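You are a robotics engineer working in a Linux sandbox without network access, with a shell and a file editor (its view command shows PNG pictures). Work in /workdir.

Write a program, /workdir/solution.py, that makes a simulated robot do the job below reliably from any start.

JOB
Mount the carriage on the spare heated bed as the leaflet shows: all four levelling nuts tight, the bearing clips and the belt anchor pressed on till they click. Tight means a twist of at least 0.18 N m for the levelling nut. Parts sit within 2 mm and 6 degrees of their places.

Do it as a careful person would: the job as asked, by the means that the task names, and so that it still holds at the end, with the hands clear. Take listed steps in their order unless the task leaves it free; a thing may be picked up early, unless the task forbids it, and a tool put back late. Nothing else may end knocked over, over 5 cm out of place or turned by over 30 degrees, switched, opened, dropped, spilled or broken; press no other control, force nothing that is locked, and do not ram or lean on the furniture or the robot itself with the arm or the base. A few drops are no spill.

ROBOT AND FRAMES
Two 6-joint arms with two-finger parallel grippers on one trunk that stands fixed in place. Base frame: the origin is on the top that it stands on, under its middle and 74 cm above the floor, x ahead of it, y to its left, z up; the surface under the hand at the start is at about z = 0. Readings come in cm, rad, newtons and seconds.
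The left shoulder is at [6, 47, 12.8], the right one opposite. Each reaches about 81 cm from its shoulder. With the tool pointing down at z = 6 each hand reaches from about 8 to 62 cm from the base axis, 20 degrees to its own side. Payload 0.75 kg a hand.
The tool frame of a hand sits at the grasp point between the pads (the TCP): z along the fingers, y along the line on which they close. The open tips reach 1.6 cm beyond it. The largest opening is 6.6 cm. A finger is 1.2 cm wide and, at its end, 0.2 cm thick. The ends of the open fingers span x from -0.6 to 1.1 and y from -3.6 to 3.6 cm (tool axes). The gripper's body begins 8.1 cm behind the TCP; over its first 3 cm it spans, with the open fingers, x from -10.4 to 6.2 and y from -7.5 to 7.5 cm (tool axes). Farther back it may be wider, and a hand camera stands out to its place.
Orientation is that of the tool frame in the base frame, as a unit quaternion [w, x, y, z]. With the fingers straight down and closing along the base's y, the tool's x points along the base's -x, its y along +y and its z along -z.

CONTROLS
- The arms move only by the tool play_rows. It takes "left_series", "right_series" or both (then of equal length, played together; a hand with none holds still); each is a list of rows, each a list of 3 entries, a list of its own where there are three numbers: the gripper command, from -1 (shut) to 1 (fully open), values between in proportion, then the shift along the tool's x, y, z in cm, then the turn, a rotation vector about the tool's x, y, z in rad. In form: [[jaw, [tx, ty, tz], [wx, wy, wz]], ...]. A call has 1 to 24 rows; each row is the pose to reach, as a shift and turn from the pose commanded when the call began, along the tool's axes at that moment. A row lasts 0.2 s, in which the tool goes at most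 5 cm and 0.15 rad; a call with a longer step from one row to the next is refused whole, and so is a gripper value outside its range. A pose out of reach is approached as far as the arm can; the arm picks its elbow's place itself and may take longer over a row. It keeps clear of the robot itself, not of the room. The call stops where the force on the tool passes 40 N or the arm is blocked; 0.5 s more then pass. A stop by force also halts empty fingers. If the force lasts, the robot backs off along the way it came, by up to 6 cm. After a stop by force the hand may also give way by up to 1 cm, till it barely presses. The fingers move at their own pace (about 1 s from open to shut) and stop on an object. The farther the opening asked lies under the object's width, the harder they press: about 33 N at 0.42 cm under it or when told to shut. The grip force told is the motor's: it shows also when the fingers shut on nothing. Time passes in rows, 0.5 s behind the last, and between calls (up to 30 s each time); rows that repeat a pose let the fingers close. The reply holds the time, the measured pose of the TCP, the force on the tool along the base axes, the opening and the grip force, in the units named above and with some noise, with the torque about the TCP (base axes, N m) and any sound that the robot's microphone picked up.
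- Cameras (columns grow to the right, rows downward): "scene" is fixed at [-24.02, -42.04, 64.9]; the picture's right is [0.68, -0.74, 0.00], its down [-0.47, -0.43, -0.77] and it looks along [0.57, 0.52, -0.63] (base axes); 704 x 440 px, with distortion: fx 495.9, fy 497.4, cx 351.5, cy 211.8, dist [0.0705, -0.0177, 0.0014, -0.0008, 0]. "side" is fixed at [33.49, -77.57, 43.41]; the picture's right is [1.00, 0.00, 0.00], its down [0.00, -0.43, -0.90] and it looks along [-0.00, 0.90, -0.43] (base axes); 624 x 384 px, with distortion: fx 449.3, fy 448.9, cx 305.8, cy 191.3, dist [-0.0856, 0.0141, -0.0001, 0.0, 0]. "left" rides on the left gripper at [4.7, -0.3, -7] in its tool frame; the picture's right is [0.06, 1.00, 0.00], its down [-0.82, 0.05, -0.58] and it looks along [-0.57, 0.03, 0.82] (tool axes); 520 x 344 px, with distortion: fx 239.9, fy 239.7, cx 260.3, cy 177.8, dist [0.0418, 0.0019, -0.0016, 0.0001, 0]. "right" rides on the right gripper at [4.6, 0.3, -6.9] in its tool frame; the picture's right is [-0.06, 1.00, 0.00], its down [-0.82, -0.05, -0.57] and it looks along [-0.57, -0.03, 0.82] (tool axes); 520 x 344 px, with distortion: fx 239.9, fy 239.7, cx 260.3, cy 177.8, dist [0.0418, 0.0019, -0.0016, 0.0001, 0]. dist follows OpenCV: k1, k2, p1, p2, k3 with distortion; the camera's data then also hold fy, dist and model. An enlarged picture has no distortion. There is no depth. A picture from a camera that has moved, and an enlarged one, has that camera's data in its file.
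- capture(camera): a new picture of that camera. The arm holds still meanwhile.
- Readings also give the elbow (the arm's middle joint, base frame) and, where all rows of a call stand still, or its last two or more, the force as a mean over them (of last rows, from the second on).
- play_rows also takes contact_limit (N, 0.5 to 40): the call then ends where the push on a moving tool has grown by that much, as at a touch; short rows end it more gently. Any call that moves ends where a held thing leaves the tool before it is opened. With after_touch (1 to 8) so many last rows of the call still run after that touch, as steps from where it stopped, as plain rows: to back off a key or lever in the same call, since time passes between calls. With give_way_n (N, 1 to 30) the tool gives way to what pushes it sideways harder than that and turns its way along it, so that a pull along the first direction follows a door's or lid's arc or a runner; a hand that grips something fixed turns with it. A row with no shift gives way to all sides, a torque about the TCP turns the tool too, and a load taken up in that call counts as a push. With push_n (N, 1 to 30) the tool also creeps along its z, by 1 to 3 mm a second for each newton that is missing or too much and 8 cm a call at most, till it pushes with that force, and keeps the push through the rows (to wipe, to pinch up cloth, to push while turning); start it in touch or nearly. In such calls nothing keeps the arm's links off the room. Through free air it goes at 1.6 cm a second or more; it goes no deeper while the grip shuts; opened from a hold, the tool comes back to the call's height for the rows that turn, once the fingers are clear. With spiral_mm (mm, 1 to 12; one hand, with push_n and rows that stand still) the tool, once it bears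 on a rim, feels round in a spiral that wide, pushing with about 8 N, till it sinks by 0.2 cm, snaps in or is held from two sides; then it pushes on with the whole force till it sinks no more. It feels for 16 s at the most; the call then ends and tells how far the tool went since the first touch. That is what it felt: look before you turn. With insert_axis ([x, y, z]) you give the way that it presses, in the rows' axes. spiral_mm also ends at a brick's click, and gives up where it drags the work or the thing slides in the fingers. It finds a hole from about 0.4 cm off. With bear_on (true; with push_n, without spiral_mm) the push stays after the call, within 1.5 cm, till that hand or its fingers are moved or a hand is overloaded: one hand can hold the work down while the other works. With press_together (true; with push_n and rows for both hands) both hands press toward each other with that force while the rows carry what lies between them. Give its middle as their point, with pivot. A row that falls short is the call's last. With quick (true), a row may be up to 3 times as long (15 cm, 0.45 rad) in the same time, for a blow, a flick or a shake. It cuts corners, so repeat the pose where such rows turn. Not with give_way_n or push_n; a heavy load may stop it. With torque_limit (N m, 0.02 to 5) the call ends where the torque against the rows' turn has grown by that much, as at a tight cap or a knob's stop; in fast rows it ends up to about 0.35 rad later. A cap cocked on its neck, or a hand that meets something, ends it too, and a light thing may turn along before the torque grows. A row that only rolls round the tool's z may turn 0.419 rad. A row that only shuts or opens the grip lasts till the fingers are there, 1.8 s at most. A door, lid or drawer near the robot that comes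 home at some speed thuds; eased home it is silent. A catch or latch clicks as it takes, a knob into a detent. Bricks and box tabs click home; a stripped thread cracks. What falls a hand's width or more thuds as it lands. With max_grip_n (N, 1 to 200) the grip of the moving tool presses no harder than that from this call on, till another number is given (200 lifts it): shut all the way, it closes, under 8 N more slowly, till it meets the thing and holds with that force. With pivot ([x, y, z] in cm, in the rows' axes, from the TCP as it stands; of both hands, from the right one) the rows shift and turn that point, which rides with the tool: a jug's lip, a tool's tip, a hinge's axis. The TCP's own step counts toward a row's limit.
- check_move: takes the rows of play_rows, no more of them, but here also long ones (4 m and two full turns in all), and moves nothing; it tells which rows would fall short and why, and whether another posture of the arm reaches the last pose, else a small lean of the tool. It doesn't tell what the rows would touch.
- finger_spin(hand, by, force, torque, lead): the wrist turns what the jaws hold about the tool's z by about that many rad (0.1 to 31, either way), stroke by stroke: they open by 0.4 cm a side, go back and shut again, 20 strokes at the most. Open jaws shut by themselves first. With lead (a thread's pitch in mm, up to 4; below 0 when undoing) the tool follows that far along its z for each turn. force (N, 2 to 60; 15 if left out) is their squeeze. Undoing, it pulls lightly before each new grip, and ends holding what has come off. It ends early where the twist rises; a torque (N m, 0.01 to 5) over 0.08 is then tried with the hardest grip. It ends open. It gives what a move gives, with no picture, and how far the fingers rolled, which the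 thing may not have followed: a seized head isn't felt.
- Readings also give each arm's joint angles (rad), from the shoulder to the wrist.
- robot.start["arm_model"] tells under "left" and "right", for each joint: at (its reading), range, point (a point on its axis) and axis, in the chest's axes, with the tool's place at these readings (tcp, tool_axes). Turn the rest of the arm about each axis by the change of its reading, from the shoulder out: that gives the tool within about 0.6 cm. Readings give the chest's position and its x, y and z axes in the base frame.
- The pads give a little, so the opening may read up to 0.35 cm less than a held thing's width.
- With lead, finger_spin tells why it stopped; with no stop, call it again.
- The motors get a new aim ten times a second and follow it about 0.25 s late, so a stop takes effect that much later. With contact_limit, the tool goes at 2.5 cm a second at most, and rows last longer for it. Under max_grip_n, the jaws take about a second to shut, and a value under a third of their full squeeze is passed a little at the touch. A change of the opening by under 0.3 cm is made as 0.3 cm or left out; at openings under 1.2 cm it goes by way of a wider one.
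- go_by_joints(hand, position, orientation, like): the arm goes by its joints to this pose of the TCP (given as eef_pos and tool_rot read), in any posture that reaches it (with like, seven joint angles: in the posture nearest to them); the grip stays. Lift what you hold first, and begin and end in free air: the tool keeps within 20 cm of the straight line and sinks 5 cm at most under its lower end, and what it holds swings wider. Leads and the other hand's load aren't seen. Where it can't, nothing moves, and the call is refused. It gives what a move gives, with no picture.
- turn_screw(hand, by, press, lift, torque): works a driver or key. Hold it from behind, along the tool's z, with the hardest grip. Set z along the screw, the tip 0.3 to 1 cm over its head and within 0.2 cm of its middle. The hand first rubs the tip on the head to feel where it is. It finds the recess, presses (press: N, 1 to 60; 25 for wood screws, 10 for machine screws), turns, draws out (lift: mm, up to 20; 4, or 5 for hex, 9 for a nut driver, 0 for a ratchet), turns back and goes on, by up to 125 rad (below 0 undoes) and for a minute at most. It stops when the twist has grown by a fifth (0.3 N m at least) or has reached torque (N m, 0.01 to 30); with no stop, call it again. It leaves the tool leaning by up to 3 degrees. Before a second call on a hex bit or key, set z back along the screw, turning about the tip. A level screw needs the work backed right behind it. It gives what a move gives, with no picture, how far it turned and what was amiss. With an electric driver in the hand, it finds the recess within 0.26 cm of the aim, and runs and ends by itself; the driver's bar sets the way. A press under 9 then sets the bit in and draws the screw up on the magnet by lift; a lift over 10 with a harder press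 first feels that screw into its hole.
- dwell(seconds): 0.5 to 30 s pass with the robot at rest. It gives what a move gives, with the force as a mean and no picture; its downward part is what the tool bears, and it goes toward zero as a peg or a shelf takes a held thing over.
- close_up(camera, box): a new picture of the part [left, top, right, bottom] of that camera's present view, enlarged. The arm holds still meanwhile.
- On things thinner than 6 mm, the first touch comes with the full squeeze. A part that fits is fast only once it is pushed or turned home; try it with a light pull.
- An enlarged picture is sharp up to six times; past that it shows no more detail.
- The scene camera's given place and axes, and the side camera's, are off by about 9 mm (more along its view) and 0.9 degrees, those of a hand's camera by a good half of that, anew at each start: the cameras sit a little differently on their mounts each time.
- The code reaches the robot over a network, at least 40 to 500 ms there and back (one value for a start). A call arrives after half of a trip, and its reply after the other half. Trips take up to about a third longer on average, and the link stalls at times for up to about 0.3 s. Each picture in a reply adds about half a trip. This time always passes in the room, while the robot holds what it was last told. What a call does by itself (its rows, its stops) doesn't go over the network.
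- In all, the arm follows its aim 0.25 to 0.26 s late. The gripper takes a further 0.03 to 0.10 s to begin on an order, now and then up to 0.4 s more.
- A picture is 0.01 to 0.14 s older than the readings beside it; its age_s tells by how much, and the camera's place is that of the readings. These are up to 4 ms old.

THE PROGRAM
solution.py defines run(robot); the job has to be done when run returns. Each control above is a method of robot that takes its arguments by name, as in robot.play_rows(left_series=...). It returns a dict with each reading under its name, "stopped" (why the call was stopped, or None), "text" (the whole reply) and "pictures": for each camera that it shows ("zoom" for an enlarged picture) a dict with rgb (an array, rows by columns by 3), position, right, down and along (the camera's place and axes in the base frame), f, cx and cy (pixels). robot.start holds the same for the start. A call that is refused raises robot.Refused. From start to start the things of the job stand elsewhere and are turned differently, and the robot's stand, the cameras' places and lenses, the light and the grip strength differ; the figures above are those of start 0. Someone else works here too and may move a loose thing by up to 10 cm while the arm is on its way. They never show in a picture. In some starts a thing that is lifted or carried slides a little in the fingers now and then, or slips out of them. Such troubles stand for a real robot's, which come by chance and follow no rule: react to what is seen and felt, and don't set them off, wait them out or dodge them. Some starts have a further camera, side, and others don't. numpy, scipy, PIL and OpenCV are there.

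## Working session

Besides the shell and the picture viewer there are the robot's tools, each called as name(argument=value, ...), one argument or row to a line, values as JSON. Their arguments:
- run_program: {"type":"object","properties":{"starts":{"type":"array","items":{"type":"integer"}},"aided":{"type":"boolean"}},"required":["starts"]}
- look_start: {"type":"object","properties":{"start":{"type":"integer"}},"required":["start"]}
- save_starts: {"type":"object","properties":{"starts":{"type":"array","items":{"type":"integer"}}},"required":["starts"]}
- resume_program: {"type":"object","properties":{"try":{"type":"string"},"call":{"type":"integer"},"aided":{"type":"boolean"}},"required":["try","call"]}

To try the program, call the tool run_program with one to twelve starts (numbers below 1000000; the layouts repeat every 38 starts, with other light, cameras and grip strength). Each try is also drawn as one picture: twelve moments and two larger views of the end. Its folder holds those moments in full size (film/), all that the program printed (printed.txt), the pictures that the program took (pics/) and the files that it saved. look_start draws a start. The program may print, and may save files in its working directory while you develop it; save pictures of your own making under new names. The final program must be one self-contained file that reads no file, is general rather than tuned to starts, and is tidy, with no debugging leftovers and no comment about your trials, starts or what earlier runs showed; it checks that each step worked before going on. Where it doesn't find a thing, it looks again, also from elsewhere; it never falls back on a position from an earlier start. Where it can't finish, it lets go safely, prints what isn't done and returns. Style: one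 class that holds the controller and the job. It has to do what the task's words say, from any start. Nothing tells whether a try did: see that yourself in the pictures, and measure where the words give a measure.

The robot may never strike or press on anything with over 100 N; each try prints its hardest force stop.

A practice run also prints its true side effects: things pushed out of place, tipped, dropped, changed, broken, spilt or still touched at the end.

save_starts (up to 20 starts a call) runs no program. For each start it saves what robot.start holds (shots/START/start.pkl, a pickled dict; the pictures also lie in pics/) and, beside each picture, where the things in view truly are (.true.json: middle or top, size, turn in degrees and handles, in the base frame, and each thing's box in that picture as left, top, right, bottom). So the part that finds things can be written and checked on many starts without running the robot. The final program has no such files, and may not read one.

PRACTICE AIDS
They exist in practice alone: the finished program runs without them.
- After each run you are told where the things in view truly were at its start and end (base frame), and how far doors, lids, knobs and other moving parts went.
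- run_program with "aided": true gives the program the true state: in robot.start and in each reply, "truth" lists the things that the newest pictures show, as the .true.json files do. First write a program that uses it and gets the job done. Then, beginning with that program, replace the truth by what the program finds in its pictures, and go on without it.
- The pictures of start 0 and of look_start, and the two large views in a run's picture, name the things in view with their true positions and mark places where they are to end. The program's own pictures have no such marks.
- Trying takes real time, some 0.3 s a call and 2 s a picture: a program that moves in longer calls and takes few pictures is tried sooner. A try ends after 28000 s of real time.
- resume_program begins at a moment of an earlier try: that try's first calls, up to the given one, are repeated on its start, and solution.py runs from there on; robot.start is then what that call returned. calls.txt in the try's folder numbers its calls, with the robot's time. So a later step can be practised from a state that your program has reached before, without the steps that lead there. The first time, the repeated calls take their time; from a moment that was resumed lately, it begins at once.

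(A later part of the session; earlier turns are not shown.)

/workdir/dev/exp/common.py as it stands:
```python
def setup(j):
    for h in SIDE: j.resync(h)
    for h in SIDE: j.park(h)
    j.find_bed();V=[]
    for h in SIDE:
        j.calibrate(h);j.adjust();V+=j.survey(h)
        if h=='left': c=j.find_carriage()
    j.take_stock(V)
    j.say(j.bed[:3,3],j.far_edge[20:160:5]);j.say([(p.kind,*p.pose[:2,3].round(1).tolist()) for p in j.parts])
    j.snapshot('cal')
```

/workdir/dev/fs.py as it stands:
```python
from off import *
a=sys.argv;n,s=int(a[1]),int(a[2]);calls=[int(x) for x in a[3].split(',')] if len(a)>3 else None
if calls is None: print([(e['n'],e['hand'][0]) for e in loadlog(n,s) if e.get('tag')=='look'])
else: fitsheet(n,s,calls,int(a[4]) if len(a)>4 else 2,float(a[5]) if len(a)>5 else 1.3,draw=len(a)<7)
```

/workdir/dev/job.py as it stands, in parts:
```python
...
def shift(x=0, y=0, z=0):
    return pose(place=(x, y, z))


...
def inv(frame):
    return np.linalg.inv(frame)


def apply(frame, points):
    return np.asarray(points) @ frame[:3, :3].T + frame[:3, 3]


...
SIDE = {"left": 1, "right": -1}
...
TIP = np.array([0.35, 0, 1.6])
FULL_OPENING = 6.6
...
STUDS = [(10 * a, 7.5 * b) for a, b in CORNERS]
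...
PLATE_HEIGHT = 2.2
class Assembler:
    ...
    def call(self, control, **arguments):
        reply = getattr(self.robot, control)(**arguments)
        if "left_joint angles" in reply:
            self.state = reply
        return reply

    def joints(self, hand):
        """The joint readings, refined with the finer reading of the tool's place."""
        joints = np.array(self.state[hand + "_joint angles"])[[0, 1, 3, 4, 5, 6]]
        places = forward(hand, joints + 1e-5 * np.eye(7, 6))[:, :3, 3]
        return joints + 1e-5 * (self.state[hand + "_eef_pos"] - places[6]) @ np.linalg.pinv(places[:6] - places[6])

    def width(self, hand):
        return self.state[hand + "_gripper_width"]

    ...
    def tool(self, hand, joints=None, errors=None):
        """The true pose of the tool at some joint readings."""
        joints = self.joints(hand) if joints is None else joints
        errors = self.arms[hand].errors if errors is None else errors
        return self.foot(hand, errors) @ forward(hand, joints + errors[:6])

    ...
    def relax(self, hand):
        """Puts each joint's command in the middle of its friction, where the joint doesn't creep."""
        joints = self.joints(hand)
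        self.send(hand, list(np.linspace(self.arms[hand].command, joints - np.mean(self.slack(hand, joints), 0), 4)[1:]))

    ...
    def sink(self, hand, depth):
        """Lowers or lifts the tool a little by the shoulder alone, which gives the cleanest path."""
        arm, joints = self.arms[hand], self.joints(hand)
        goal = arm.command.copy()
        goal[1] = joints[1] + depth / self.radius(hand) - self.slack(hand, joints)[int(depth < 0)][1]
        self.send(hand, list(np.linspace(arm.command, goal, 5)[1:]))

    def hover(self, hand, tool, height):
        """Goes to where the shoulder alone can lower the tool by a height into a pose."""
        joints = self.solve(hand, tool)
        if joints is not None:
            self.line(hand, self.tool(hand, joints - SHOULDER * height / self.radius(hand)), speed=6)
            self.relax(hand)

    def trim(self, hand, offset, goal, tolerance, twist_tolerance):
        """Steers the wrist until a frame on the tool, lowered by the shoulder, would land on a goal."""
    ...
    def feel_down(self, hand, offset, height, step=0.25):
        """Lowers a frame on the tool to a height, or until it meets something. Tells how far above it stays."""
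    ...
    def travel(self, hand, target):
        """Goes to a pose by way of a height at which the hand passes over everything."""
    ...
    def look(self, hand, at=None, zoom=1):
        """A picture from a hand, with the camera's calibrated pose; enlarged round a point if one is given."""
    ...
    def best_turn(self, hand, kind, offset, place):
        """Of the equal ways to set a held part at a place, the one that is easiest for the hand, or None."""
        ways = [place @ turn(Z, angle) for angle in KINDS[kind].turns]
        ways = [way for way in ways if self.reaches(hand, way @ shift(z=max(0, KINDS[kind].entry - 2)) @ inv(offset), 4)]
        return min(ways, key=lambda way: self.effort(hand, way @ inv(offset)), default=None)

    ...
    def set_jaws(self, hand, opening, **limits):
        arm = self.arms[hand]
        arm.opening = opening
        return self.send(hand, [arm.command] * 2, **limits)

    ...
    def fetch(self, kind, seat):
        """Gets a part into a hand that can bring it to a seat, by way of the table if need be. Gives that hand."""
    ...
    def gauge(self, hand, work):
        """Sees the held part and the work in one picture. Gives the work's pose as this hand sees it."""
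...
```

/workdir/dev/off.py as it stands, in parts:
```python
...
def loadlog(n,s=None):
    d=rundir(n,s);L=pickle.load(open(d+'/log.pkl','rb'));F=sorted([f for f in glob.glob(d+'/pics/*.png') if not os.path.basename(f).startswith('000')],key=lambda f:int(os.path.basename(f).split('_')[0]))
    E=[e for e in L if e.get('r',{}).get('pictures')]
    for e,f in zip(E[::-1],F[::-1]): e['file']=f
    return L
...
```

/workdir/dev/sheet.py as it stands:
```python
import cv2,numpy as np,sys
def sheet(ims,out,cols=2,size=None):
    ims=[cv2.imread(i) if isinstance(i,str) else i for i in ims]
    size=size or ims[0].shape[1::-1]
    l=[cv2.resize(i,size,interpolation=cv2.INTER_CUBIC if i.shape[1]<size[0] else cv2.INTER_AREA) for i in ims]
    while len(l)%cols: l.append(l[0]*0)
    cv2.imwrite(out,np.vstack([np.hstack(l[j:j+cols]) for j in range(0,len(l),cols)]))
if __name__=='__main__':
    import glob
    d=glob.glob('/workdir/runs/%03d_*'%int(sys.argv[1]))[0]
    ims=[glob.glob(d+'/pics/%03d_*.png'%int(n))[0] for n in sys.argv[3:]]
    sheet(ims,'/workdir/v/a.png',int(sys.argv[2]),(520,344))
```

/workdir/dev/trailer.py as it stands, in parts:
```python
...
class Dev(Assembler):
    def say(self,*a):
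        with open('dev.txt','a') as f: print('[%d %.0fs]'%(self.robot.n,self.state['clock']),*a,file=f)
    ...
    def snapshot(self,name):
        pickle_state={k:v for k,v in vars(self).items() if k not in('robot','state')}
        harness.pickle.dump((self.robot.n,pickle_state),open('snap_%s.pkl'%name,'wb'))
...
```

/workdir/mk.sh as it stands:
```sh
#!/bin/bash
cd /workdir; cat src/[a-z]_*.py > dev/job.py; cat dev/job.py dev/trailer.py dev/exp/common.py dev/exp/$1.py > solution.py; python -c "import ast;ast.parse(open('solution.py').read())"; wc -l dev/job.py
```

```bash
cd /workdir; tail -4 runs/021_start0/calls.txt | cut -c1-150; cat > dev/exp/e4.py <<'E'
RESUME='/workdir/runs/021_start0/snap_carriage.pkl'
def tr(j,h,name):
    r=j.robot.capture(camera='side')
    j.say('truth',[(t['centre'],t['yaw'],t.get('tilt')) for t in (r['truth']['things'] if isinstance(r['truth'],dict) else r['truth']) if name in t['name'] and t['centre'][2]>2])
def experiment(j):
    seat=shift(*STUDS[1],PLATE_HEIGHT);h=j.fetch('nut',seat);held=j.arms[h].held
    place=j.best_turn(h,'nut',held.offset,j.bed@seat);seat=inv(j.bed)@place
    j.travel(h,place@shift(z=3.4)@inv(held.offset));work=j.gauge(h,j.bed)
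    j.hover(h,work@seat@shift(z=1.4)@inv(held.offset),.8);work=j.gauge(h,work);goal=work@seat@shift(z=1.4)
    j.trim(h,held.offset,goal,.05,.1);j.say('stop',j.feel_down(h,held.offset,goal[2,3]-.6)-.6)
    j.say(j.state['text'][:0],{k:v for k,v in j.state.items() if 'sound' in k});j.gauge(h,work);tr(j,h,'nut')
    j.snapshot('nut')
    for k in range(2):
        r=j.call('finger_spin',hand=h,by=12,force=15,torque=.25,lead=.7)
        j.say(h,{k:v for k,v in r.items() if not k.startswith(('left_','right_','chest','pictures','truth','text'))},(j.tool(h)@held.offset)[:3,3]-goal[:3,3],j.joints(h),j.width(h));tr(j,h,'nut');j.look(h,goal[:3,3],2)
    print(r['text'][:1500])
E
./mk.sh e4
```

```text
238 407.3 s play_rows
239 409.4 s play_rows
240 411.3 s play_rows
241 411.6 s capture
1385 dev/job.py
```

resume_program(
  try="runs/021_start0",
  call=240,
  aided=true,
)

```text
start 0: the program ran to its end; ended at 488 s after 35 calls; force stops 0; side effects: bed nut3 is still touched; picture: runs/022_start0/film.png
truly, at the start (base frame, cm): bed carriage middle [35.9, 36.7, 1.9], turned 180.0 degrees; silicone spacer middle [19.2, -1.1, 0.9], turned 89.0 degrees; linear bearing middle [22.8, -21.1, 0.7], turned 86.0 degrees; silicone spacer middle [45.9, -17.6, 0.9], turned 175.0 degrees; linear bearing middle [41.6, -12.2, 0.7], turned 26.0 degrees; silicone spacer middle [8.8, -14.0, 0.9], turned -115.0 degrees; linear bearing middle [48.3, 18.5, 0.7], turned -29.0 degrees; silicone spacer middle [23.2, -14.0, 0.9], turned -141.0 degrees; linear bearing middle [55.9, -11.7, 0.7], turned 67.0 degrees; levelling nut middle [48.4, 0.2, 0.5], turned -101.0 degrees; levelling nut middle [21.1, -31.1, 0.5], turned 8.0 degrees; levelling nut middle [54.4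, -17.6, 0.5], turned 127.0 degrees; levelling nut middle [46.4, -23.8, 0.5], turned -53.0 degrees; bearing clip middle [17.3, 3.2, 1.0], turned -65.0 degrees; bearing clip middle [22.3, -7.3, 1.0], turned -76.0 degrees; bearing clip middle [19.1, -16.5, 1.0], turned -76.0 degrees
truly, at the end (base frame, cm): bed carriage middle [34.7, 8.0, 3.6], turned 90.0 degrees; silicone spacer middle [42.2, 18.0, 2.0], turned 112.0 degrees; linear bearing middle [22.8, -21.1, 0.7], turned 86.0 degrees; silicone spacer middle [27.2, -2.1, 2.0], turned -172.0 degrees; linear bearing middle [41.6, -12.2, 0.7], turned 26.0 degrees; silicone spacer middle [42.3, -2.0, 2.0], turned -142.0 degrees; linear bearing middle [48.3, 18.5, 0.7], turned -29.0 degrees; silicone spacer middle [27.2, 18.0, 2.0], turned -128.0 degrees; linear bearing middle [55.9, -11.7, 0.7], turned 67.0 degrees; levelling nut middle [48.4, 0.2, 0.5], turned -101.0 degrees; levelling nut middle [21.1, -31.1, 0.5], turned 8.0 degrees; levelling nut middle [54.4, -17.6, 0.5], turned 127.0 degrees; levelling nut middle [27.2, -2.0, 4.2], turned 154.0 degrees; bearing clip middle [17.3, 3.2, 1.0], turned -65.0 degrees; bearing clip middle [22.3, -7.3, 1.0], turned -76.0 degrees; bearing clip middle [19.1, -16.5, 1.0], turned -76.0 degrees
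clock: 487.0
left_eef_pos: [34.29, 47.04, 20.08]
left_tool_rot: [0.018, -0.002, 1.0, 0.009]
left_wrist_force: [1.0, -0.2, -0.6]
left_mean force: [0.42, 0.03, -0.25]
left_wrist_torque: [0.0, 0.01, -0.02]
left_gripper_width: 1.94
left_gripper_force: 0.1
left_joint angles: [0.012, -0.269, 0.0, 1.95, -0.019, 1.428, 0.017]
left_elbow: [3.77, 47.01, 43.31]
right_eef_pos: [27.2, -1.01, 6.47]
right_tool_rot: [0.014, 0.31, 0.951, 0.006]
right_wrist_force: [1.5, 3.6, 2.2]
right_mean force: [1.44, 3.41, 2.36]
right_wrist_torque: [-0.04, 0.04, 0.01]
right_gripper_width: 0.0
right_gripper_force: 22.9
right_joint angles: [1.148, 0.583, 0.0, 1.262, -0.026, 1.283, 1.785]
right_elbow: [14.8, -27.39, 34.62]
chest position: [-0.01, 0.02, 12.81]
chest axes: [[1.0, 0.0, 0.0], [0.0, 1.0, 0.0], [0.0, 0.0, 1.0]]
fingers rolled: 0.0
strokes: 0
stopped: the jaws are shut, and hold nothing
press None stops None
```

```bash
cd /workdir; cat runs/022_start0/dev.txt | cut -c1-400; cd dev; python fs.py 22 0
```

```text
[251 429s]   trim [ 0.    0.04 -0.29]
[253 431s]   feel 0.38 0.15 [ 45.7  -23.82] [-0.6, 0.5, 0.9]
[254 432s]   feel -0.05 0.00 [ 45.6  -23.89] [-3.6, -2.5, 0.3]
[255 434s] picked nut [ 45.88 -23.71   0.06] [0.01 0.01 1.85] 3.26
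[260 442s] gauge 0.48 0.81 [ 0.17  0.17  0.07 -0.39  0.36  0.08] [-0.01  0.01  1.86] [-0.39 -0.42]
[263 445s] gauge 0.50 0.77 [ 0.13  0.18  0.04 -0.08  0.23  0.08] [-0.01  0.01  1.86] [-0.47 -0.31]
[263 445s]   trim [0.04 0.09 0.08]
[264 447s]   trim [-0.01 -0.04  0.07]
[266 450s]   feel 0.27 0.00 [26.68 -1.81] [-1.0, -5.2, -0.2]
[267 451s]   feel 0.22 0.20 [26.7  -1.86] [0.6, 0.4, 2.5]
[268 452s]   feel -0.07 0.16 [26.7  -1.89] [0.0, -1.1, 1.7]
[268 452s] stop -0.6698248169895912
[268 452s]  {}
[269 452s] gauge 0.54 0.83 [ 0.1   0.18  0.05 -0.32  0.24  0.05] [-0.02  0.01  1.87] [-0.61 -0.47]
[270 452s] truth [([27.2, -2.0, 4.5], 1.0, 2)]
[271 484s] right {'stopped': 'the grip shut on nothing', 'clock': 484.3, 'fingers rolled': 3.7, 'strokes': 3} [ 0.3   0.12 -0.28] [ 1.15  0.58  1.26 -0.03  1.28  1.78] 0.0
[272 484s] truth [([27.2, -2.0, 4.2], 154.0, 0)]
[274 487s] right {'stopped': 'the jaws are shut, and hold nothing', 'clock': 487.0, 'fingers rolled': 0.0, 'strokes': 0} [ 0.3   0.11 -0.28] [ 1.15  0.58  1.26 -0.03  1.28  1.78] 0.0
[275 487s] truth [([27.2, -2.0, 4.2], 154.0, 0)]
[(247, 'r'), (249, 'r'), (260, 'r'), (263, 'r'), (269, 'r'), (273, 'r'), (276, 'r')]
```

```bash
cd /workdir/dev; python fs.py 22 0 263,269,273 3 1.0; cat > t5.py <<'E'
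from off import *
for e in loadlog(22,0):
    if 265<e['n']<275 and 'r' in e and 'right_eef_pos' in e['r']: r=e['r'];print(e['n'],e['name'],r['right_eef_pos'],r['right_tool_rot'],r['right_joint angles'],r['right_wrist_force'])
E
python t5.py
```

```text
266 play_rows [26.89, -1.19, 6.41] [0.016, -0.584, 0.811, -0.011] [1.157, 0.572, 0.0, 1.283, -0.037, 1.272, -0.08] [-1.0, -5.2, -0.2]
267 play_rows [26.91, -1.23, 6.36] [0.015, -0.584, 0.811, -0.012] [1.157, 0.574, 0.0, 1.283, -0.037, 1.272, -0.08] [0.6, 0.4, 2.5]
268 play_rows [26.91, -1.25, 6.07] [0.013, -0.584, 0.812, -0.013] [1.157, 0.579, 0.0, 1.281, -0.038, 1.272, -0.082] [0.0, -1.1, 1.7]
271 finger_spin [27.2, -1.0, 6.47] [0.014, 0.31, 0.951, 0.006] [1.148, 0.583, 0.0, 1.262, -0.026, 1.283, 1.785] [1.0, 3.0, 2.1]
274 finger_spin [27.2, -1.01, 6.47] [0.014, 0.31, 0.951, 0.006] [1.148, 0.583, 0.0, 1.262, -0.026, 1.283, 1.785] [1.5, 3.6, 2.2]
```

View /workdir/v/a.png

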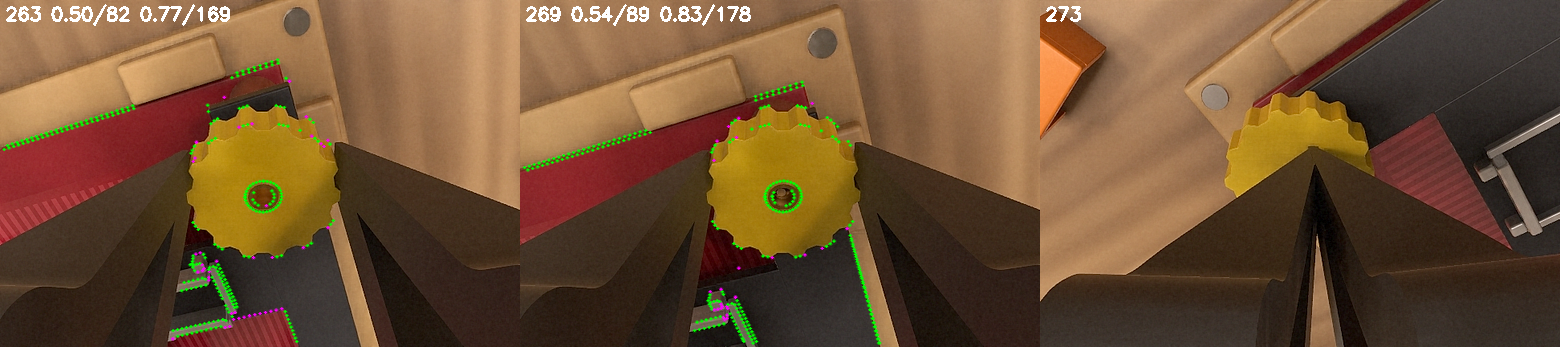

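```bash
cd /workdir; cat > dev/exp/e4.py <<'E'
RESUME='/workdir/runs/022_start0/snap_nut.pkl'
def tr(j,name):
    r=j.robot.capture(camera='side')
    return [(t['centre'][2],t['yaw']) for t in (r['truth']['things'] if isinstance(r['truth'],dict) else r['truth']) if name in t['name'] and t['centre'][2]>2]
def roll(j,h,to,speed,**k):
    arm=j.arms[h];by=to+SIDE[h]*arm.command[5];n=int(abs(by)/speed)+1;jaw=2*arm.opening/FULL_OPENING-1
    r=j.call('play_rows',**{h+'_series':[[jaw,[0,0,0],[0,0,by*min(i,n)/n]] for i in range(1,n+3)]},**k);arm.command=arm.command.copy();arm.command[5]=-SIDE[h]*to
    return r
def experiment(j):
    h='right';held=j.arms[h].held;off=held.offset
    P=lambda:(j.tool(h)@off)[:3,3]
    j.say(P());j.say('stop',j.feel_down(h,off,3.3),P(),tr(j,'nut'))
    j.set_jaws(h,4.4);j.say(P(),tr(j,'nut'));j.feel_down(h,shift(*TIP),3.7);j.relax(h)
    for k in range(12):
        r=roll(j,h,-2.7,.41);p0=P();j.set_jaws(h,0,max_grip_n=12);p1=P();w=j.width(h)
        r=roll(j,h,2.7,.41,torque_limit=.12)
        j.say(p0,p1,P(),w,j.width(h),r['stopped'],j.joints(h)[5].round(2),r[h+'_wrist_torque'],r[h+'_wrist_force'],r[h+'_gripper_force'],tr(j,'nut'),{k:v for k,v in r.items() if not k.startswith(('left_','right_','chest','pictures','truth','text','stopped','clock'))})
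        if r['stopped']: break
        j.set_jaws(h,4.4)
    j.snapshot('nut2')
E
./mk.sh e4; grep -n "finger_spin" runs/022_start0/calls.txt
```

```text
1385 dev/job.py
270:270 484.3 s finger_spin
273:273 487.0 s finger_spin
```

resume_program(
  try="runs/022_start0",
  call=267,
  aided=true,
)

```text
start 0: the program ran to its end; ended at 616 s after 69 calls; force stops 3, the hardest at 50 N; side effects: none; picture: runs/023_start0/film.png
truly, at the start (base frame, cm): bed carriage middle [35.9, 36.7, 1.9], turned 180.0 degrees; silicone spacer middle [19.2, -1.1, 0.9], turned 89.0 degrees; linear bearing middle [22.8, -21.1, 0.7], turned 86.0 degrees; silicone spacer middle [45.9, -17.6, 0.9], turned 175.0 degrees; linear bearing middle [41.6, -12.2, 0.7], turned 26.0 degrees; silicone spacer middle [8.8, -14.0, 0.9], turned -115.0 degrees; linear bearing middle [48.3, 18.5, 0.7], turned -29.0 degrees; silicone spacer middle [23.2, -14.0, 0.9], turned -141.0 degrees; linear bearing middle [55.9, -11.7, 0.7], turned 67.0 degrees; levelling nut middle [48.4, 0.2, 0.5], turned -101.0 degrees; levelling nut middle [21.1, -31.1, 0.5], turned 8.0 degrees; levelling nut middle [54.4, -17.6, 0.5], turned 127.0 degrees; levelling nut middle [46.4, -23.8, 0.5], turned -53.0 degrees; bearing clip middle [17.3, 3.2, 1.0], turned -65.0 degrees; bearing clip middle [22.3, -7.3, 1.0], turned -76.0 degrees; bearing clip middle [19.1, -16.5, 1.0], turned -76.0 degrees
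truly, at the end (base frame, cm): bed carriage middle [34.7, 8.0, 3.6], turned 90.0 degrees; silicone spacer middle [42.3, 18.0, 2.0], turned 111.0 degrees; linear bearing middle [22.8, -21.1, 0.7], turned 86.0 degrees; silicone spacer middle [27.3, -2.1, 2.0], turned -172.0 degrees; linear bearing middle [41.6, -12.2, 0.7], turned 26.0 degrees; silicone spacer middle [42.3, -2.0, 2.0], turned -142.0 degrees; linear bearing middle [48.3, 18.5, 0.7], turned -29.0 degrees; silicone spacer middle [27.2, 18.0, 2.0], turned -128.0 degrees; linear bearing middle [55.9, -11.7, 0.7], turned 67.0 degrees; levelling nut middle [48.4, 0.2, 0.5], turned -101.0 degrees; levelling nut middle [21.1, -31.1, 0.5], turned 8.0 degrees; levelling nut middle [54.4, -17.6, 0.5], turned 127.0 degrees; levelling nut middle [27.2, -2.0, 4.1], turned 127.0 degrees; bearing clip middle [17.3, 3.2, 1.0], turned -65.0 degrees; bearing clip middle [22.3, -7.3, 1.0], turned -76.0 degrees; bearing clip middle [19.1, -16.5, 1.0], turned -76.0 degrees
press None stops 3, the hardest at 50 N
```

```bash
cd /workdir; cat runs/023_start0/dev.txt | cut -c1-300
```

```text
[270 452s] [26.71 -1.85  4.11]
[272 454s]   feel 0.51 0.02 [26.73 -1.88] [1.1, 0.0, 3.8]
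[273 455s]   feel 0.50 0.26 [26.73 -1.88] [-2.0, -6.7, 6.0]
[274 456s]   feel 0.50 0.51 [26.73 -1.88] [0.2, 1.3, 11.1]
[275 456s] stop 0.5005911797163689 [26.73 -1.88  3.8 ] [(4.2, 0.0)]
[277 458s] [26.64 -1.96  3.15] [(4.2, 0.0)]
[283 472s] [29.46 -1.95  3.09] [29.52 -1.86  3.16] [29.48 -2.1   3.11] 0.0 0.0 None 2.84 [0.04, 0.0, -0.01] [-0.5, -1.4, -0.2] 0.0 [(4.2, -12.0)] {"right joints allow a turn about the tool's z of": [0.175, -5.76], 'stops so far': '1, the hardest at 50 N'}
[288 485s] [29.45 -2.01  3.11] [29.51 -1.88  3.23] [29.55 -2.    3.19] 0.0 0.0 None 2.84 [-0.13, 0.1, -0.02] [1.6, 4.2, 0.7] 25.7 [(4.2, 109.0)] {"right joints allow a turn about the tool's z of": [0.175, -5.76], 'stops so far': '1, the hardest at 50 N'}
[293 499s] [29.4  -1.83  3.16] [29.45 -1.97  3.21] [29.54 -1.99  3.14] 0.0 0.0 None 2.84 [-0.14, 0.05, 0.02] [2.4, 3.1, 1.8] 21.3 [(4.2, -106.0)] {"right joints allow a turn about the tool's z of": [0.175, -5.76], 'stops so far': '1, the hardest at 50 N'}
[298 512s] [29.42 -2.    2.98] [29.59 -1.94  3.1 ] [29.45 -2.02  3.04] 0.0 0.0 None 2.84 [0.09, -0.13, 0.03] [-0.5, -1.4, -0.4] 11.3 [(4.2, -11.0)] {"right joints allow a turn about the tool's z of": [0.175, -5.76], 'stops so far': '1, the hardest at 50 N'}
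[303 526s] [29.43 -2.    3.07] [29.58 -1.81  3.19] [29.55 -2.02  3.01] 0.0 0.0 None 2.84 [-0.14, 0.13, 0.04] [3.4, 5.6, 0.7] 14.5 [(4.2, 132.0)] {"right joints allow a turn about the tool's z of": [0.175, -5.76], 'stops so far': '1, the hardest at 50 N'}
[308 540s] [29.43 -1.98  2.96] [29.57 -1.97  2.94] [29.46 -2.1   3.  ] 0.0 0.0 None 2.84 [0.06, -0.05, 0.01] [0.0, 0.2, -0.4] 0.0 [(4.2, -49.0)] {"right joints allow a turn about the tool's z of": [0.175, -5.76], 'stops so far': '1, the hardest at 50 N'}
[313 554s] [29.43 -1.96  3.1 ] [29.56 -1.96  3.11] [29.59 -2.03  3.07] 0.0 0.0 None 2.84 [0.01, 0.01, 0.01] [1.1, 0.3, -0.2] 3.1 [(4.2, 95.0)] {"right joints allow a turn about the tool's z of": [0.175, -5.76], 'stops so far': '1, the hardest at 50 N'}
[318 565s] [29.21 -0.5   3.32] [29.74 -0.49  3.35] [29.79 -0.74  3.34] 0.0 0.0 None 3.05 [0.02, -0.05, 0.06] [0.0, 0.4, -1.2] 10.7 [(4.2, 1.0)] {'right hand out of reach, approached as far as the arm can': 'row 8 (row 8: joint 6 at its end (1 is at the shoulder); short by 0.2 cm and 0.262 rad)', "ri
[323 577s] [25.18  2.04  3.68] [29.86 -0.63  3.52] [29.91 -0.69  3.48] 0.0 0.0 None 3.05 [-0.17, 0.04, -0.01] [2.3, 3.1, 1.0] 17.6 [(4.2, -175.0)] {"right joints allow a turn about the tool's z of": [0.0, -6.109], 'stops so far': '2, the hardest at 50 N'}
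[328 590s] [25.44  2.03  3.85] [29.86 -0.68  3.48] [29.92 -0.74  3.45] 0.0 0.0 None 3.06 [-0.16, 0.05, 0.01] [1.6, 2.7, -0.2] 12.7 [(4.1, 23.0)] {"right joints allow a turn about the tool's z of": [0.0, -6.109], 'stops so far': '2, the hardest at 50 N'}
[333 603s] [25.26  2.01  3.81] [29.8  -0.65  3.51] [29.83 -0.68  3.49] 0.0 0.0 None 3.06 [0.15, -0.06, -0.01] [-0.9, -3.0, -0.3] 15.8 [(4.1, -138.0)] {"right joints allow a turn about the tool's z of": [0.0, -6.109], 'stops so far': '2, the hardest at 50 N'}
[338 614s] [29.5   1.47  4.09] [29.37  1.42  4.06] [29.42  1.36  3.97] 0.0 0.0 None 3.06 [-0.02, 0.04, 0.0] [-0.4, 1.6, -0.2] 0.1 [(4.1, 127.0)] {'right hand out of reach, approached as far as the arm can': 'row 10 (row 10: joint 6 at its end (1 is at the shoulder); short by 0.1 cm and 0.175 rad)', 
```

```bash
cd /workdir/dev; cat > t5.py <<'E'
from off import *
for e in loadlog(23,0):
    if 273<e['n']<283 and 'r' in e and 'right_eef_pos' in e['r']: r=e['r'];print(e['n'],r['clock'],len(e['kw']['right_series']),np.array(e['kw']['right_series'][-1][1]),np.array(e['kw']['right_series'][-1][2]),r['right_eef_pos'],r['right_joint angles'],r['right_wrist_force'],r['right_gripper_width'],{k:v for k,v in r.items() if not k.startswith(('left_','right_','chest','pictures','truth','text','clock'))})
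E
python t5.py
```

```text
274 456.4 2 [0.04 0.01 0.25] [-0.    0.01 -0.  ] [26.95, -1.24, 5.77] [1.155, 0.59, 0.0, 1.276, -0.038, 1.278, -0.082] [0.2, 1.3, 11.1] 3.2 {'stopped': None, "right joints allow a turn about the tool's z of": [3.142, -2.967]}
276 458.0 2 [-0.  0.  0.] [-0. -0. -0.] [26.87, -1.3, 5.11] [1.155, 0.602, 0.0, 1.276, -0.037, 1.278, -0.082] [-1.0, -1.8, 0.9] 4.39 {'stopped': None, "right joints allow a turn about the tool's z of": [3.142, -2.967]}
278 459.8 4 [0.02 0.01 0.17] [-0.  0. -0.] [26.85, -1.36, 5.01] [1.155, 0.604, 0.0, 1.278, -0.035, 1.278, -0.082] [-1.3, -0.5, 0.9] 4.39 {'stopped': None, "right joints allow a turn about the tool's z of": [3.142, -2.967]}
279 461.1 3 [-0.16 -0.12 -1.11] [ 0.   -0.02  0.  ] [26.82, -1.42, 4.99] [1.155, 0.604, 0.0, 1.278, -0.037, 1.281, -0.08] [-0.8, -3.3, -0.7] 4.39 {'stopped': None, "right joints allow a turn about the tool's z of": [3.142, -2.967]}
280 463.5 9 [0 0 0] [ 0.    0.   -2.62] [29.61, -1.3, 5.09] [1.119, 0.607, 0.0, 1.267, -0.066, 1.229, -2.555] [0.0, -0.3, -1.7] 4.42 {'stopped': 'stopped in row 9 (right hand): the force on the tool passed its limit at 50 N (the readings are from after the stop); the commanded pose is now the measured one', "right joints allow a turn about the tool's z of": [5.585, -0.349], 'stops so far': '1, the hardest at 50 N', 'stopped in row 9 (right hand)': 'the force on the tool passed its limit at 50 N (the readings are from after the stop); the commanded pose is now the measured one'}
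281 467.6 2 [-0.  0.  0.] [-0. -0. -0.] [29.67, -1.22, 5.16] [1.119, 0.609, 0.0, 1.265, -0.068, 1.225, -2.552] [1.1, 3.6, 0.7] 0.0 {'stopped': None, "right joints allow a turn about the tool's z of": [5.585, -0.349], 'stops so far': '1, the hardest at 50 N'}
282 471.5 16 [0 0 0] [0.  0.  5.4] [29.63, -1.45, 5.1] [1.115, 0.607, 0.0, 1.267, -0.065, 1.234, 2.84] [-0.5, -1.4, -0.2] 0.0 {'stopped': None, "right joints allow a turn about the tool's z of": [0.175, -5.76], 'stops so far': '1, the hardest at 50 N'}
```

```bash
cd /workdir; python - <<'E'
s=open('dev/exp/e4.py').read()
s=s[:s.index('def experiment')]+'''def experiment(j):
    h='right';held=j.arms[h].held;off=held.offset
    P=lambda:apply(j.tool(h),(0,0,1.6))
    j.say(P());j.say('stop',j.feel_down(h,off,3.6),P(),tr(j,'nut'));j.relax(h)
    j.set_jaws(h,4.4);j.say(P(),tr(j,'nut'))
    for k in range(12):
        if abs(P()[2]-3.85)>.2: j.sink(h,P()[2]-3.85);j.relax(h)
        r=roll(j,h,-2.7,.41);p0=P()
        if r['stopped']: j.say(r['stopped']);break
        j.set_jaws(h,0,max_grip_n=12);p1=P();w=j.width(h)
        r=roll(j,h,2.7,.41,torque_limit=.12)
        j.say(p0,p1,P(),w,j.width(h),r['stopped'],j.joints(h)[5].round(2),r[h+'_wrist_torque'],r[h+'_wrist_force'],r[h+'_gripper_force'],tr(j,'nut'),{k:v for k,v in r.items() if not k.startswith(('left','right','chest','pictures','truth','text','stopped','clock'))})
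        if r['stopped']: break
        j.set_jaws(h,4.4)
    j.snapshot('nut2')
'''
open('dev/exp/e4.py','w').write(s)
E
./mk.sh e4
```

```text
1385 dev/job.py
```

resume_program(
  try="runs/022_start0",
  call=267,
  aided=true,
)

```text
start 0: the program ran to its end; ended at 555 s after 53 calls; force stops 0; side effects: bed nut3 is still touched; picture: runs/024_start0/film.png
truly, at the start (base frame, cm): bed carriage middle [35.9, 36.7, 1.9], turned 180.0 degrees; silicone spacer middle [19.2, -1.1, 0.9], turned 89.0 degrees; linear bearing middle [22.8, -21.1, 0.7], turned 86.0 degrees; silicone spacer middle [45.9, -17.6, 0.9], turned 175.0 degrees; linear bearing middle [41.6, -12.2, 0.7], turned 26.0 degrees; silicone spacer middle [8.8, -14.0, 0.9], turned -115.0 degrees; linear bearing middle [48.3, 18.5, 0.7], turned -29.0 degrees; silicone spacer middle [23.2, -14.0, 0.9], turned -141.0 degrees; linear bearing middle [55.9, -11.7, 0.7], turned 67.0 degrees; levelling nut middle [48.4, 0.2, 0.5], turned -101.0 degrees; levelling nut middle [21.1, -31.1, 0.5], turned 8.0 degrees; levelling nut middle [54.4, -17.6, 0.5], turned 127.0 degrees; levelling nut middle [46.4, -23.8, 0.5], turned -53.0 degrees; bearing clip middle [17.3, 3.2, 1.0], turned -65.0 degrees; bearing clip middle [22.3, -7.3, 1.0], turned -76.0 degrees; bearing clip middle [19.1, -16.5, 1.0], turned -76.0 degrees
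truly, at the end (base frame, cm): bed carriage middle [34.7, 8.0, 3.6], turned 90.0 degrees; silicone spacer middle [42.2, 17.9, 2.0], turned 112.0 degrees; linear bearing middle [22.8, -21.1, 0.7], turned 86.0 degrees; silicone spacer middle [27.2, -2.1, 2.0], turned -172.0 degrees; linear bearing middle [41.6, -12.2, 0.7], turned 26.0 degrees; silicone spacer middle [42.3, -2.0, 2.0], turned -142.0 degrees; linear bearing middle [48.3, 18.5, 0.7], turned -29.0 degrees; silicone spacer middle [27.2, 18.0, 2.0], turned -128.0 degrees; linear bearing middle [55.9, -11.7, 0.7], turned 67.0 degrees; levelling nut middle [48.4, 0.2, 0.5], turned -101.0 degrees; levelling nut middle [21.1, -31.1, 0.5], turned 8.0 degrees; levelling nut middle [54.4, -17.6, 0.5], turned 127.0 degrees; levelling nut middle [27.2, -2.0, 3.8], turned -16.0 degrees; bearing clip middle [17.3, 3.2, 1.0], turned -65.0 degrees; bearing clip middle [22.3, -7.3, 1.0], turned -76.0 degrees; bearing clip middle [19.1, -16.5, 1.0], turned -76.0 degrees
press None stops None
```

```bash
cd /workdir; cat runs/024_start0/dev.txt | cut -c1-330
```

```text
[270 452s] [26.71 -1.86  4.38]
[272 454s]   feel 0.37 0.16 [26.7  -1.85] [2.3, 2.8, 3.0]
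[273 455s]   feel 0.22 0.26 [26.74 -1.89] [1.0, -0.2, 3.1]
[274 456s]   feel 0.22 0.51 [26.74 -1.89] [-0.1, -4.1, 5.0]
[275 456s] stop 0.21727016736369142 [26.74 -1.9   4.08] [(4.2, 0.0)]
[278 459s] [26.76 -1.93  4.08] [(4.2, 0.0)]
[284 471s] [26.72 -1.97  4.04] [26.69 -1.97  4.05] [26.76 -1.93  4.06] 3.23 3.23 None 2.69 [0.05, 0.16, 0.03] [1.5, 0.1, 0.4] 10.0 [(4.2, 51.0)] {}
[291 486s] [26.74 -1.97  4.06] [26.71 -1.94  4.08] [26.78 -1.89  4.08] 3.33 3.23 None 2.7 [-0.13, 0.27, -0.04] [2.8, 6.0, 1.0] 9.7 [(4.1, 109.0)] {}
[298 500s] [26.72 -1.95  3.85] [26.69 -1.94  3.85] [26.75 -1.91  3.91] 3.33 3.3 None 2.69 [0.13, 0.01, 0.04] [0.7, 0.3, 0.4] 9.8 [(4.0, 164.0)] {}
[303 512s] [26.8  -1.94  3.94] [26.73 -1.89  3.94] [26.75 -1.88  3.95] 3.33 3.33 None 2.7 [-0.02, 0.11, 0.04] [3.2, 5.2, 0.0] 10.3 [(4.0, -144.0)] {}
[308 523s] [26.7  -1.93  3.97] [26.69 -1.92  3.98] [26.73 -1.88  3.98] 3.3 3.26 None 2.7 [0.09, 0.18, 0.03] [1.2, 0.3, -0.1] 9.9 [(3.9, -95.0)] {}
[313 534s] [26.74 -1.89  3.99] [26.72 -1.88  3.98] [26.75 -1.9   4.  ] 3.3 3.23 None 2.7 [0.0, 0.11, 0.07] [1.0, -0.5, 0.7] 10.1 [(3.9, -40.0)] {}
[318 546s] [26.72 -1.9   4.  ] [26.71 -1.89  4.  ] [26.76 -1.9   4.03] 3.33 3.23 None 2.7 [-0.15, 0.09, 0.02] [0.9, 0.5, -0.3] 9.5 [(3.8, 19.0)] {}
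[323 555s] [26.75 -1.9   4.03] [26.74 -1.9   4.04] [26.72 -1.88  4.04] 3.33 3.26 stopped in row 3 (right hand): the torque grew by the amount asked; the commanded pose is now the measured one -1.91 [-0.06, -0.05, -0.16] [0.4, 1.2, 0.7] 9.5 [(3.8, -16.0)] {}
```

```bash
cd /workdir; tail -3 runs/024_start0/calls.txt; python - <<'E'
s=open('dev/exp/e4.py').read().replace('022_start0/snap_nut.pkl','024_start0/snap_nut2.pkl')
s=s[:s.index('def experiment')]+'''def experiment(j):
    h='right'
    r=j.call('play_rows',right_series=[[-1,[0,0,0],[0,0,0]]]*3,max_grip_n=200)
    for k in range(26):
        a=.05 if k<14 else .15
        r=j.call('play_rows',right_series=[[-1,[0,0,0],[0,0,a]]]*3)
        j.say(j.state[h+'_joint angles'][6],r[h+'_wrist_torque'],r[h+'_wrist_force'],r[h+'_gripper_force'],j.width(h),tr(j,'nut') if k%4==1 else '',r['stopped'],{k:v for k,v in r.items() if not k.startswith(('left','right','chest','pictures','truth','text','stopped','clock'))})
'''
open('dev/exp/e4.py','w').write(s)
E
./mk.sh e4
```

```text
318 553.3 s play_rows
319 554.8 s play_rows
320 555.0 s capture
1385 dev/job.py
```

resume_program(
  try="runs/024_start0",
  call=319,
  aided=true,
)

```text
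start 0: the program ran to its end; ended at 593 s after 34 calls; force stops 1, the hardest at 46 N; side effects: none; picture: runs/025_start0/film.png
truly, at the start (base frame, cm): bed carriage middle [35.9, 36.7, 1.9], turned 180.0 degrees; silicone spacer middle [19.2, -1.1, 0.9], turned 89.0 degrees; linear bearing middle [22.8, -21.1, 0.7], turned 86.0 degrees; silicone spacer middle [45.9, -17.6, 0.9], turned 175.0 degrees; linear bearing middle [41.6, -12.2, 0.7], turned 26.0 degrees; silicone spacer middle [8.8, -14.0, 0.9], turned -115.0 degrees; linear bearing middle [48.3, 18.5, 0.7], turned -29.0 degrees; silicone spacer middle [23.2, -14.0, 0.9], turned -141.0 degrees; linear bearing middle [55.9, -11.7, 0.7], turned 67.0 degrees; levelling nut middle [48.4, 0.2, 0.5], turned -101.0 degrees; levelling nut middle [21.1, -31.1, 0.5], turned 8.0 degrees; levelling nut middle [54.4, -17.6, 0.5], turned 127.0 degrees; levelling nut middle [46.4, -23.8, 0.5], turned -53.0 degrees; bearing clip middle [17.3, 3.2, 1.0], turned -65.0 degrees; bearing clip middle [22.3, -7.3, 1.0], turned -76.0 degrees; bearing clip middle [19.1, -16.5, 1.0], turned -76.0 degrees
truly, at the end (base frame, cm): bed carriage middle [34.8, 8.1, 3.6], turned 90.0 degrees; silicone spacer middle [42.4, 18.1, 2.0], turned 112.0 degrees; linear bearing middle [22.8, -21.1, 0.7], turned 86.0 degrees; silicone spacer middle [27.4, -2.0, 2.0], turned -172.0 degrees; linear bearing middle [41.6, -12.2, 0.7], turned 26.0 degrees; silicone spacer middle [42.4, -1.9, 2.0], turned -142.0 degrees; linear bearing middle [48.3, 18.5, 0.7], turned -29.0 degrees; silicone spacer middle [27.4, 18.1, 2.0], turned -128.0 degrees; linear bearing middle [55.9, -11.7, 0.7], turned 67.0 degrees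; levelling nut middle [48.4, 0.2, 0.5], turned -101.0 degrees; levelling nut middle [21.1, -31.1, 0.5], turned 8.0 degrees; levelling nut middle [54.4, -17.6, 0.5], turned 127.0 degrees; levelling nut middle [27.4, -1.9, 3.8], turned -61.0 degrees; bearing clip middle [17.3, 3.2, 1.0], turned -65.0 degrees; bearing clip middle [22.3, -7.3, 1.0], turned -76.0 degrees; bearing clip middle [19.1, -16.5, 1.0], turned -76.0 degrees
press None stops 1, the hardest at 46 N
```

```bash
cd /workdir; cat runs/025_start0/dev.txt | cut -c1-200
```

```text
[325 558s] -1.883 [0.2, 0.12, 0.19] [0.7, 0.8, 0.3] 32.8 3.2  None {}
[327 559s] -1.838 [-0.03, 0.14, 0.15] [2.3, 4.3, 3.0] 32.8 3.2 [(3.8, -20.0)] None {}
[328 560s] -1.791 [0.44, -0.03, 0.22] [0.6, -1.8, 0.1] 32.4 3.2  None {}
[329 562s] -1.74 [0.01, 0.13, 0.2] [1.9, 3.1, 1.9] 32.5 3.2  None {}
[330 563s] -1.695 [-0.06, -0.1, 0.27] [1.7, 1.5, -0.4] 32.1 3.2  None {}
[332 564s] -1.644 [0.13, 0.07, 0.31] [1.9, 3.0, 0.5] 32.6 3.2 [(3.8, -31.0)] None {}
[333 566s] -1.599 [0.03, -0.15, 0.32] [-1.6, -3.7, 0.8] 32.5 3.2  None {}
[334 567s] -1.555 [-0.01, -0.08, 0.33] [-0.3, -0.9, 0.8] 32.5 3.2  None {}
[335 568s] -1.496 [-0.07, -0.11, 0.32] [1.8, 2.9, 0.3] 32.2 3.2  None {}
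[337 570s] -1.459 [0.05, -0.12, 0.39] [1.7, 0.6, -0.2] 32.6 3.2 [(3.8, -40.0)] None {}
[338 571s] -1.4 [-0.17, 0.12, 0.41] [1.8, 5.2, 2.6] 31.9 3.2  None {}
[339 572s] -1.358 [0.08, -0.11, 0.5] [1.2, 1.7, -0.5] 32.6 3.2  None {}
[340 574s] -1.316 [0.24, -0.23, 0.51] [0.6, 0.7, -0.2] 32.5 3.2  None {}
[342 575s] -1.269 [-0.01, 0.02, 0.53] [1.0, -1.3, -0.7] 33.0 3.2 [(3.8, -50.0)] None {}
[343 577s] -1.117 [-0.12, 0.03, 0.64] [3.7, 3.4, 1.5] 32.5 3.2  None {}
[344 578s] -0.967 [0.09, -0.18, 0.65] [2.3, -0.2, 0.5] 33.4 3.23  None {}
[345 579s] -0.791 [0.06, -0.05, 0.25] [-1.5, -7.5, -0.1] 33.1 3.2  None {}
[347 580s] -0.667 [-0.12, 0.04, 0.52] [0.0, -7.8, 3.6] 31.5 3.16 [(3.8, -61.0)] None {}
[348 582s] -0.492 [-0.17, 0.14, 0.24] [-2.8, -11.5, 7.2] 26.5 3.03  None {}
[349 583s] -0.353 [-0.51, 0.17, 0.31] [-3.5, -10.8, 12.6] 28.5 2.86  None {}
[350 585s] -0.187 [-0.45, 0.4, 0.15] [-6.1, -18.9, 13.4] 31.2 2.52  None {}
[352 587s] -0.049 [-0.63, 0.24, 0.3] [-7.5, -18.3, 13.4] 29.7 2.24 [(3.8, -61.0)] None {}
[353 588s] 0.119 [-0.31, 0.23, 0.04] [-12.7, -26.1, 13.1] 33.1 1.73  None {}
[354 590s] 0.269 [-0.36, 0.14, 0.0] [-8.6, -18.3, 9.2] 22.9 0.0  stopped in row 3 (right hand): the force on the tool passed its limit at 46 N (the readings are from after the stop); the commanded pos
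[355 591s] 0.424 [0.04, 0.0, 0.03] [-1.1, -1.3, -0.8] 22.5 0.0  None {'stops so far': '1, the hardest at 46 N'}
[357 592s] 0.574 [-0.04, -0.03, 0.02] [0.9, 0.7, 0.9] 23.0 0.0 [(3.8, -61.0)] None {'stops so far': '1, the hardest at 46 N'}
```

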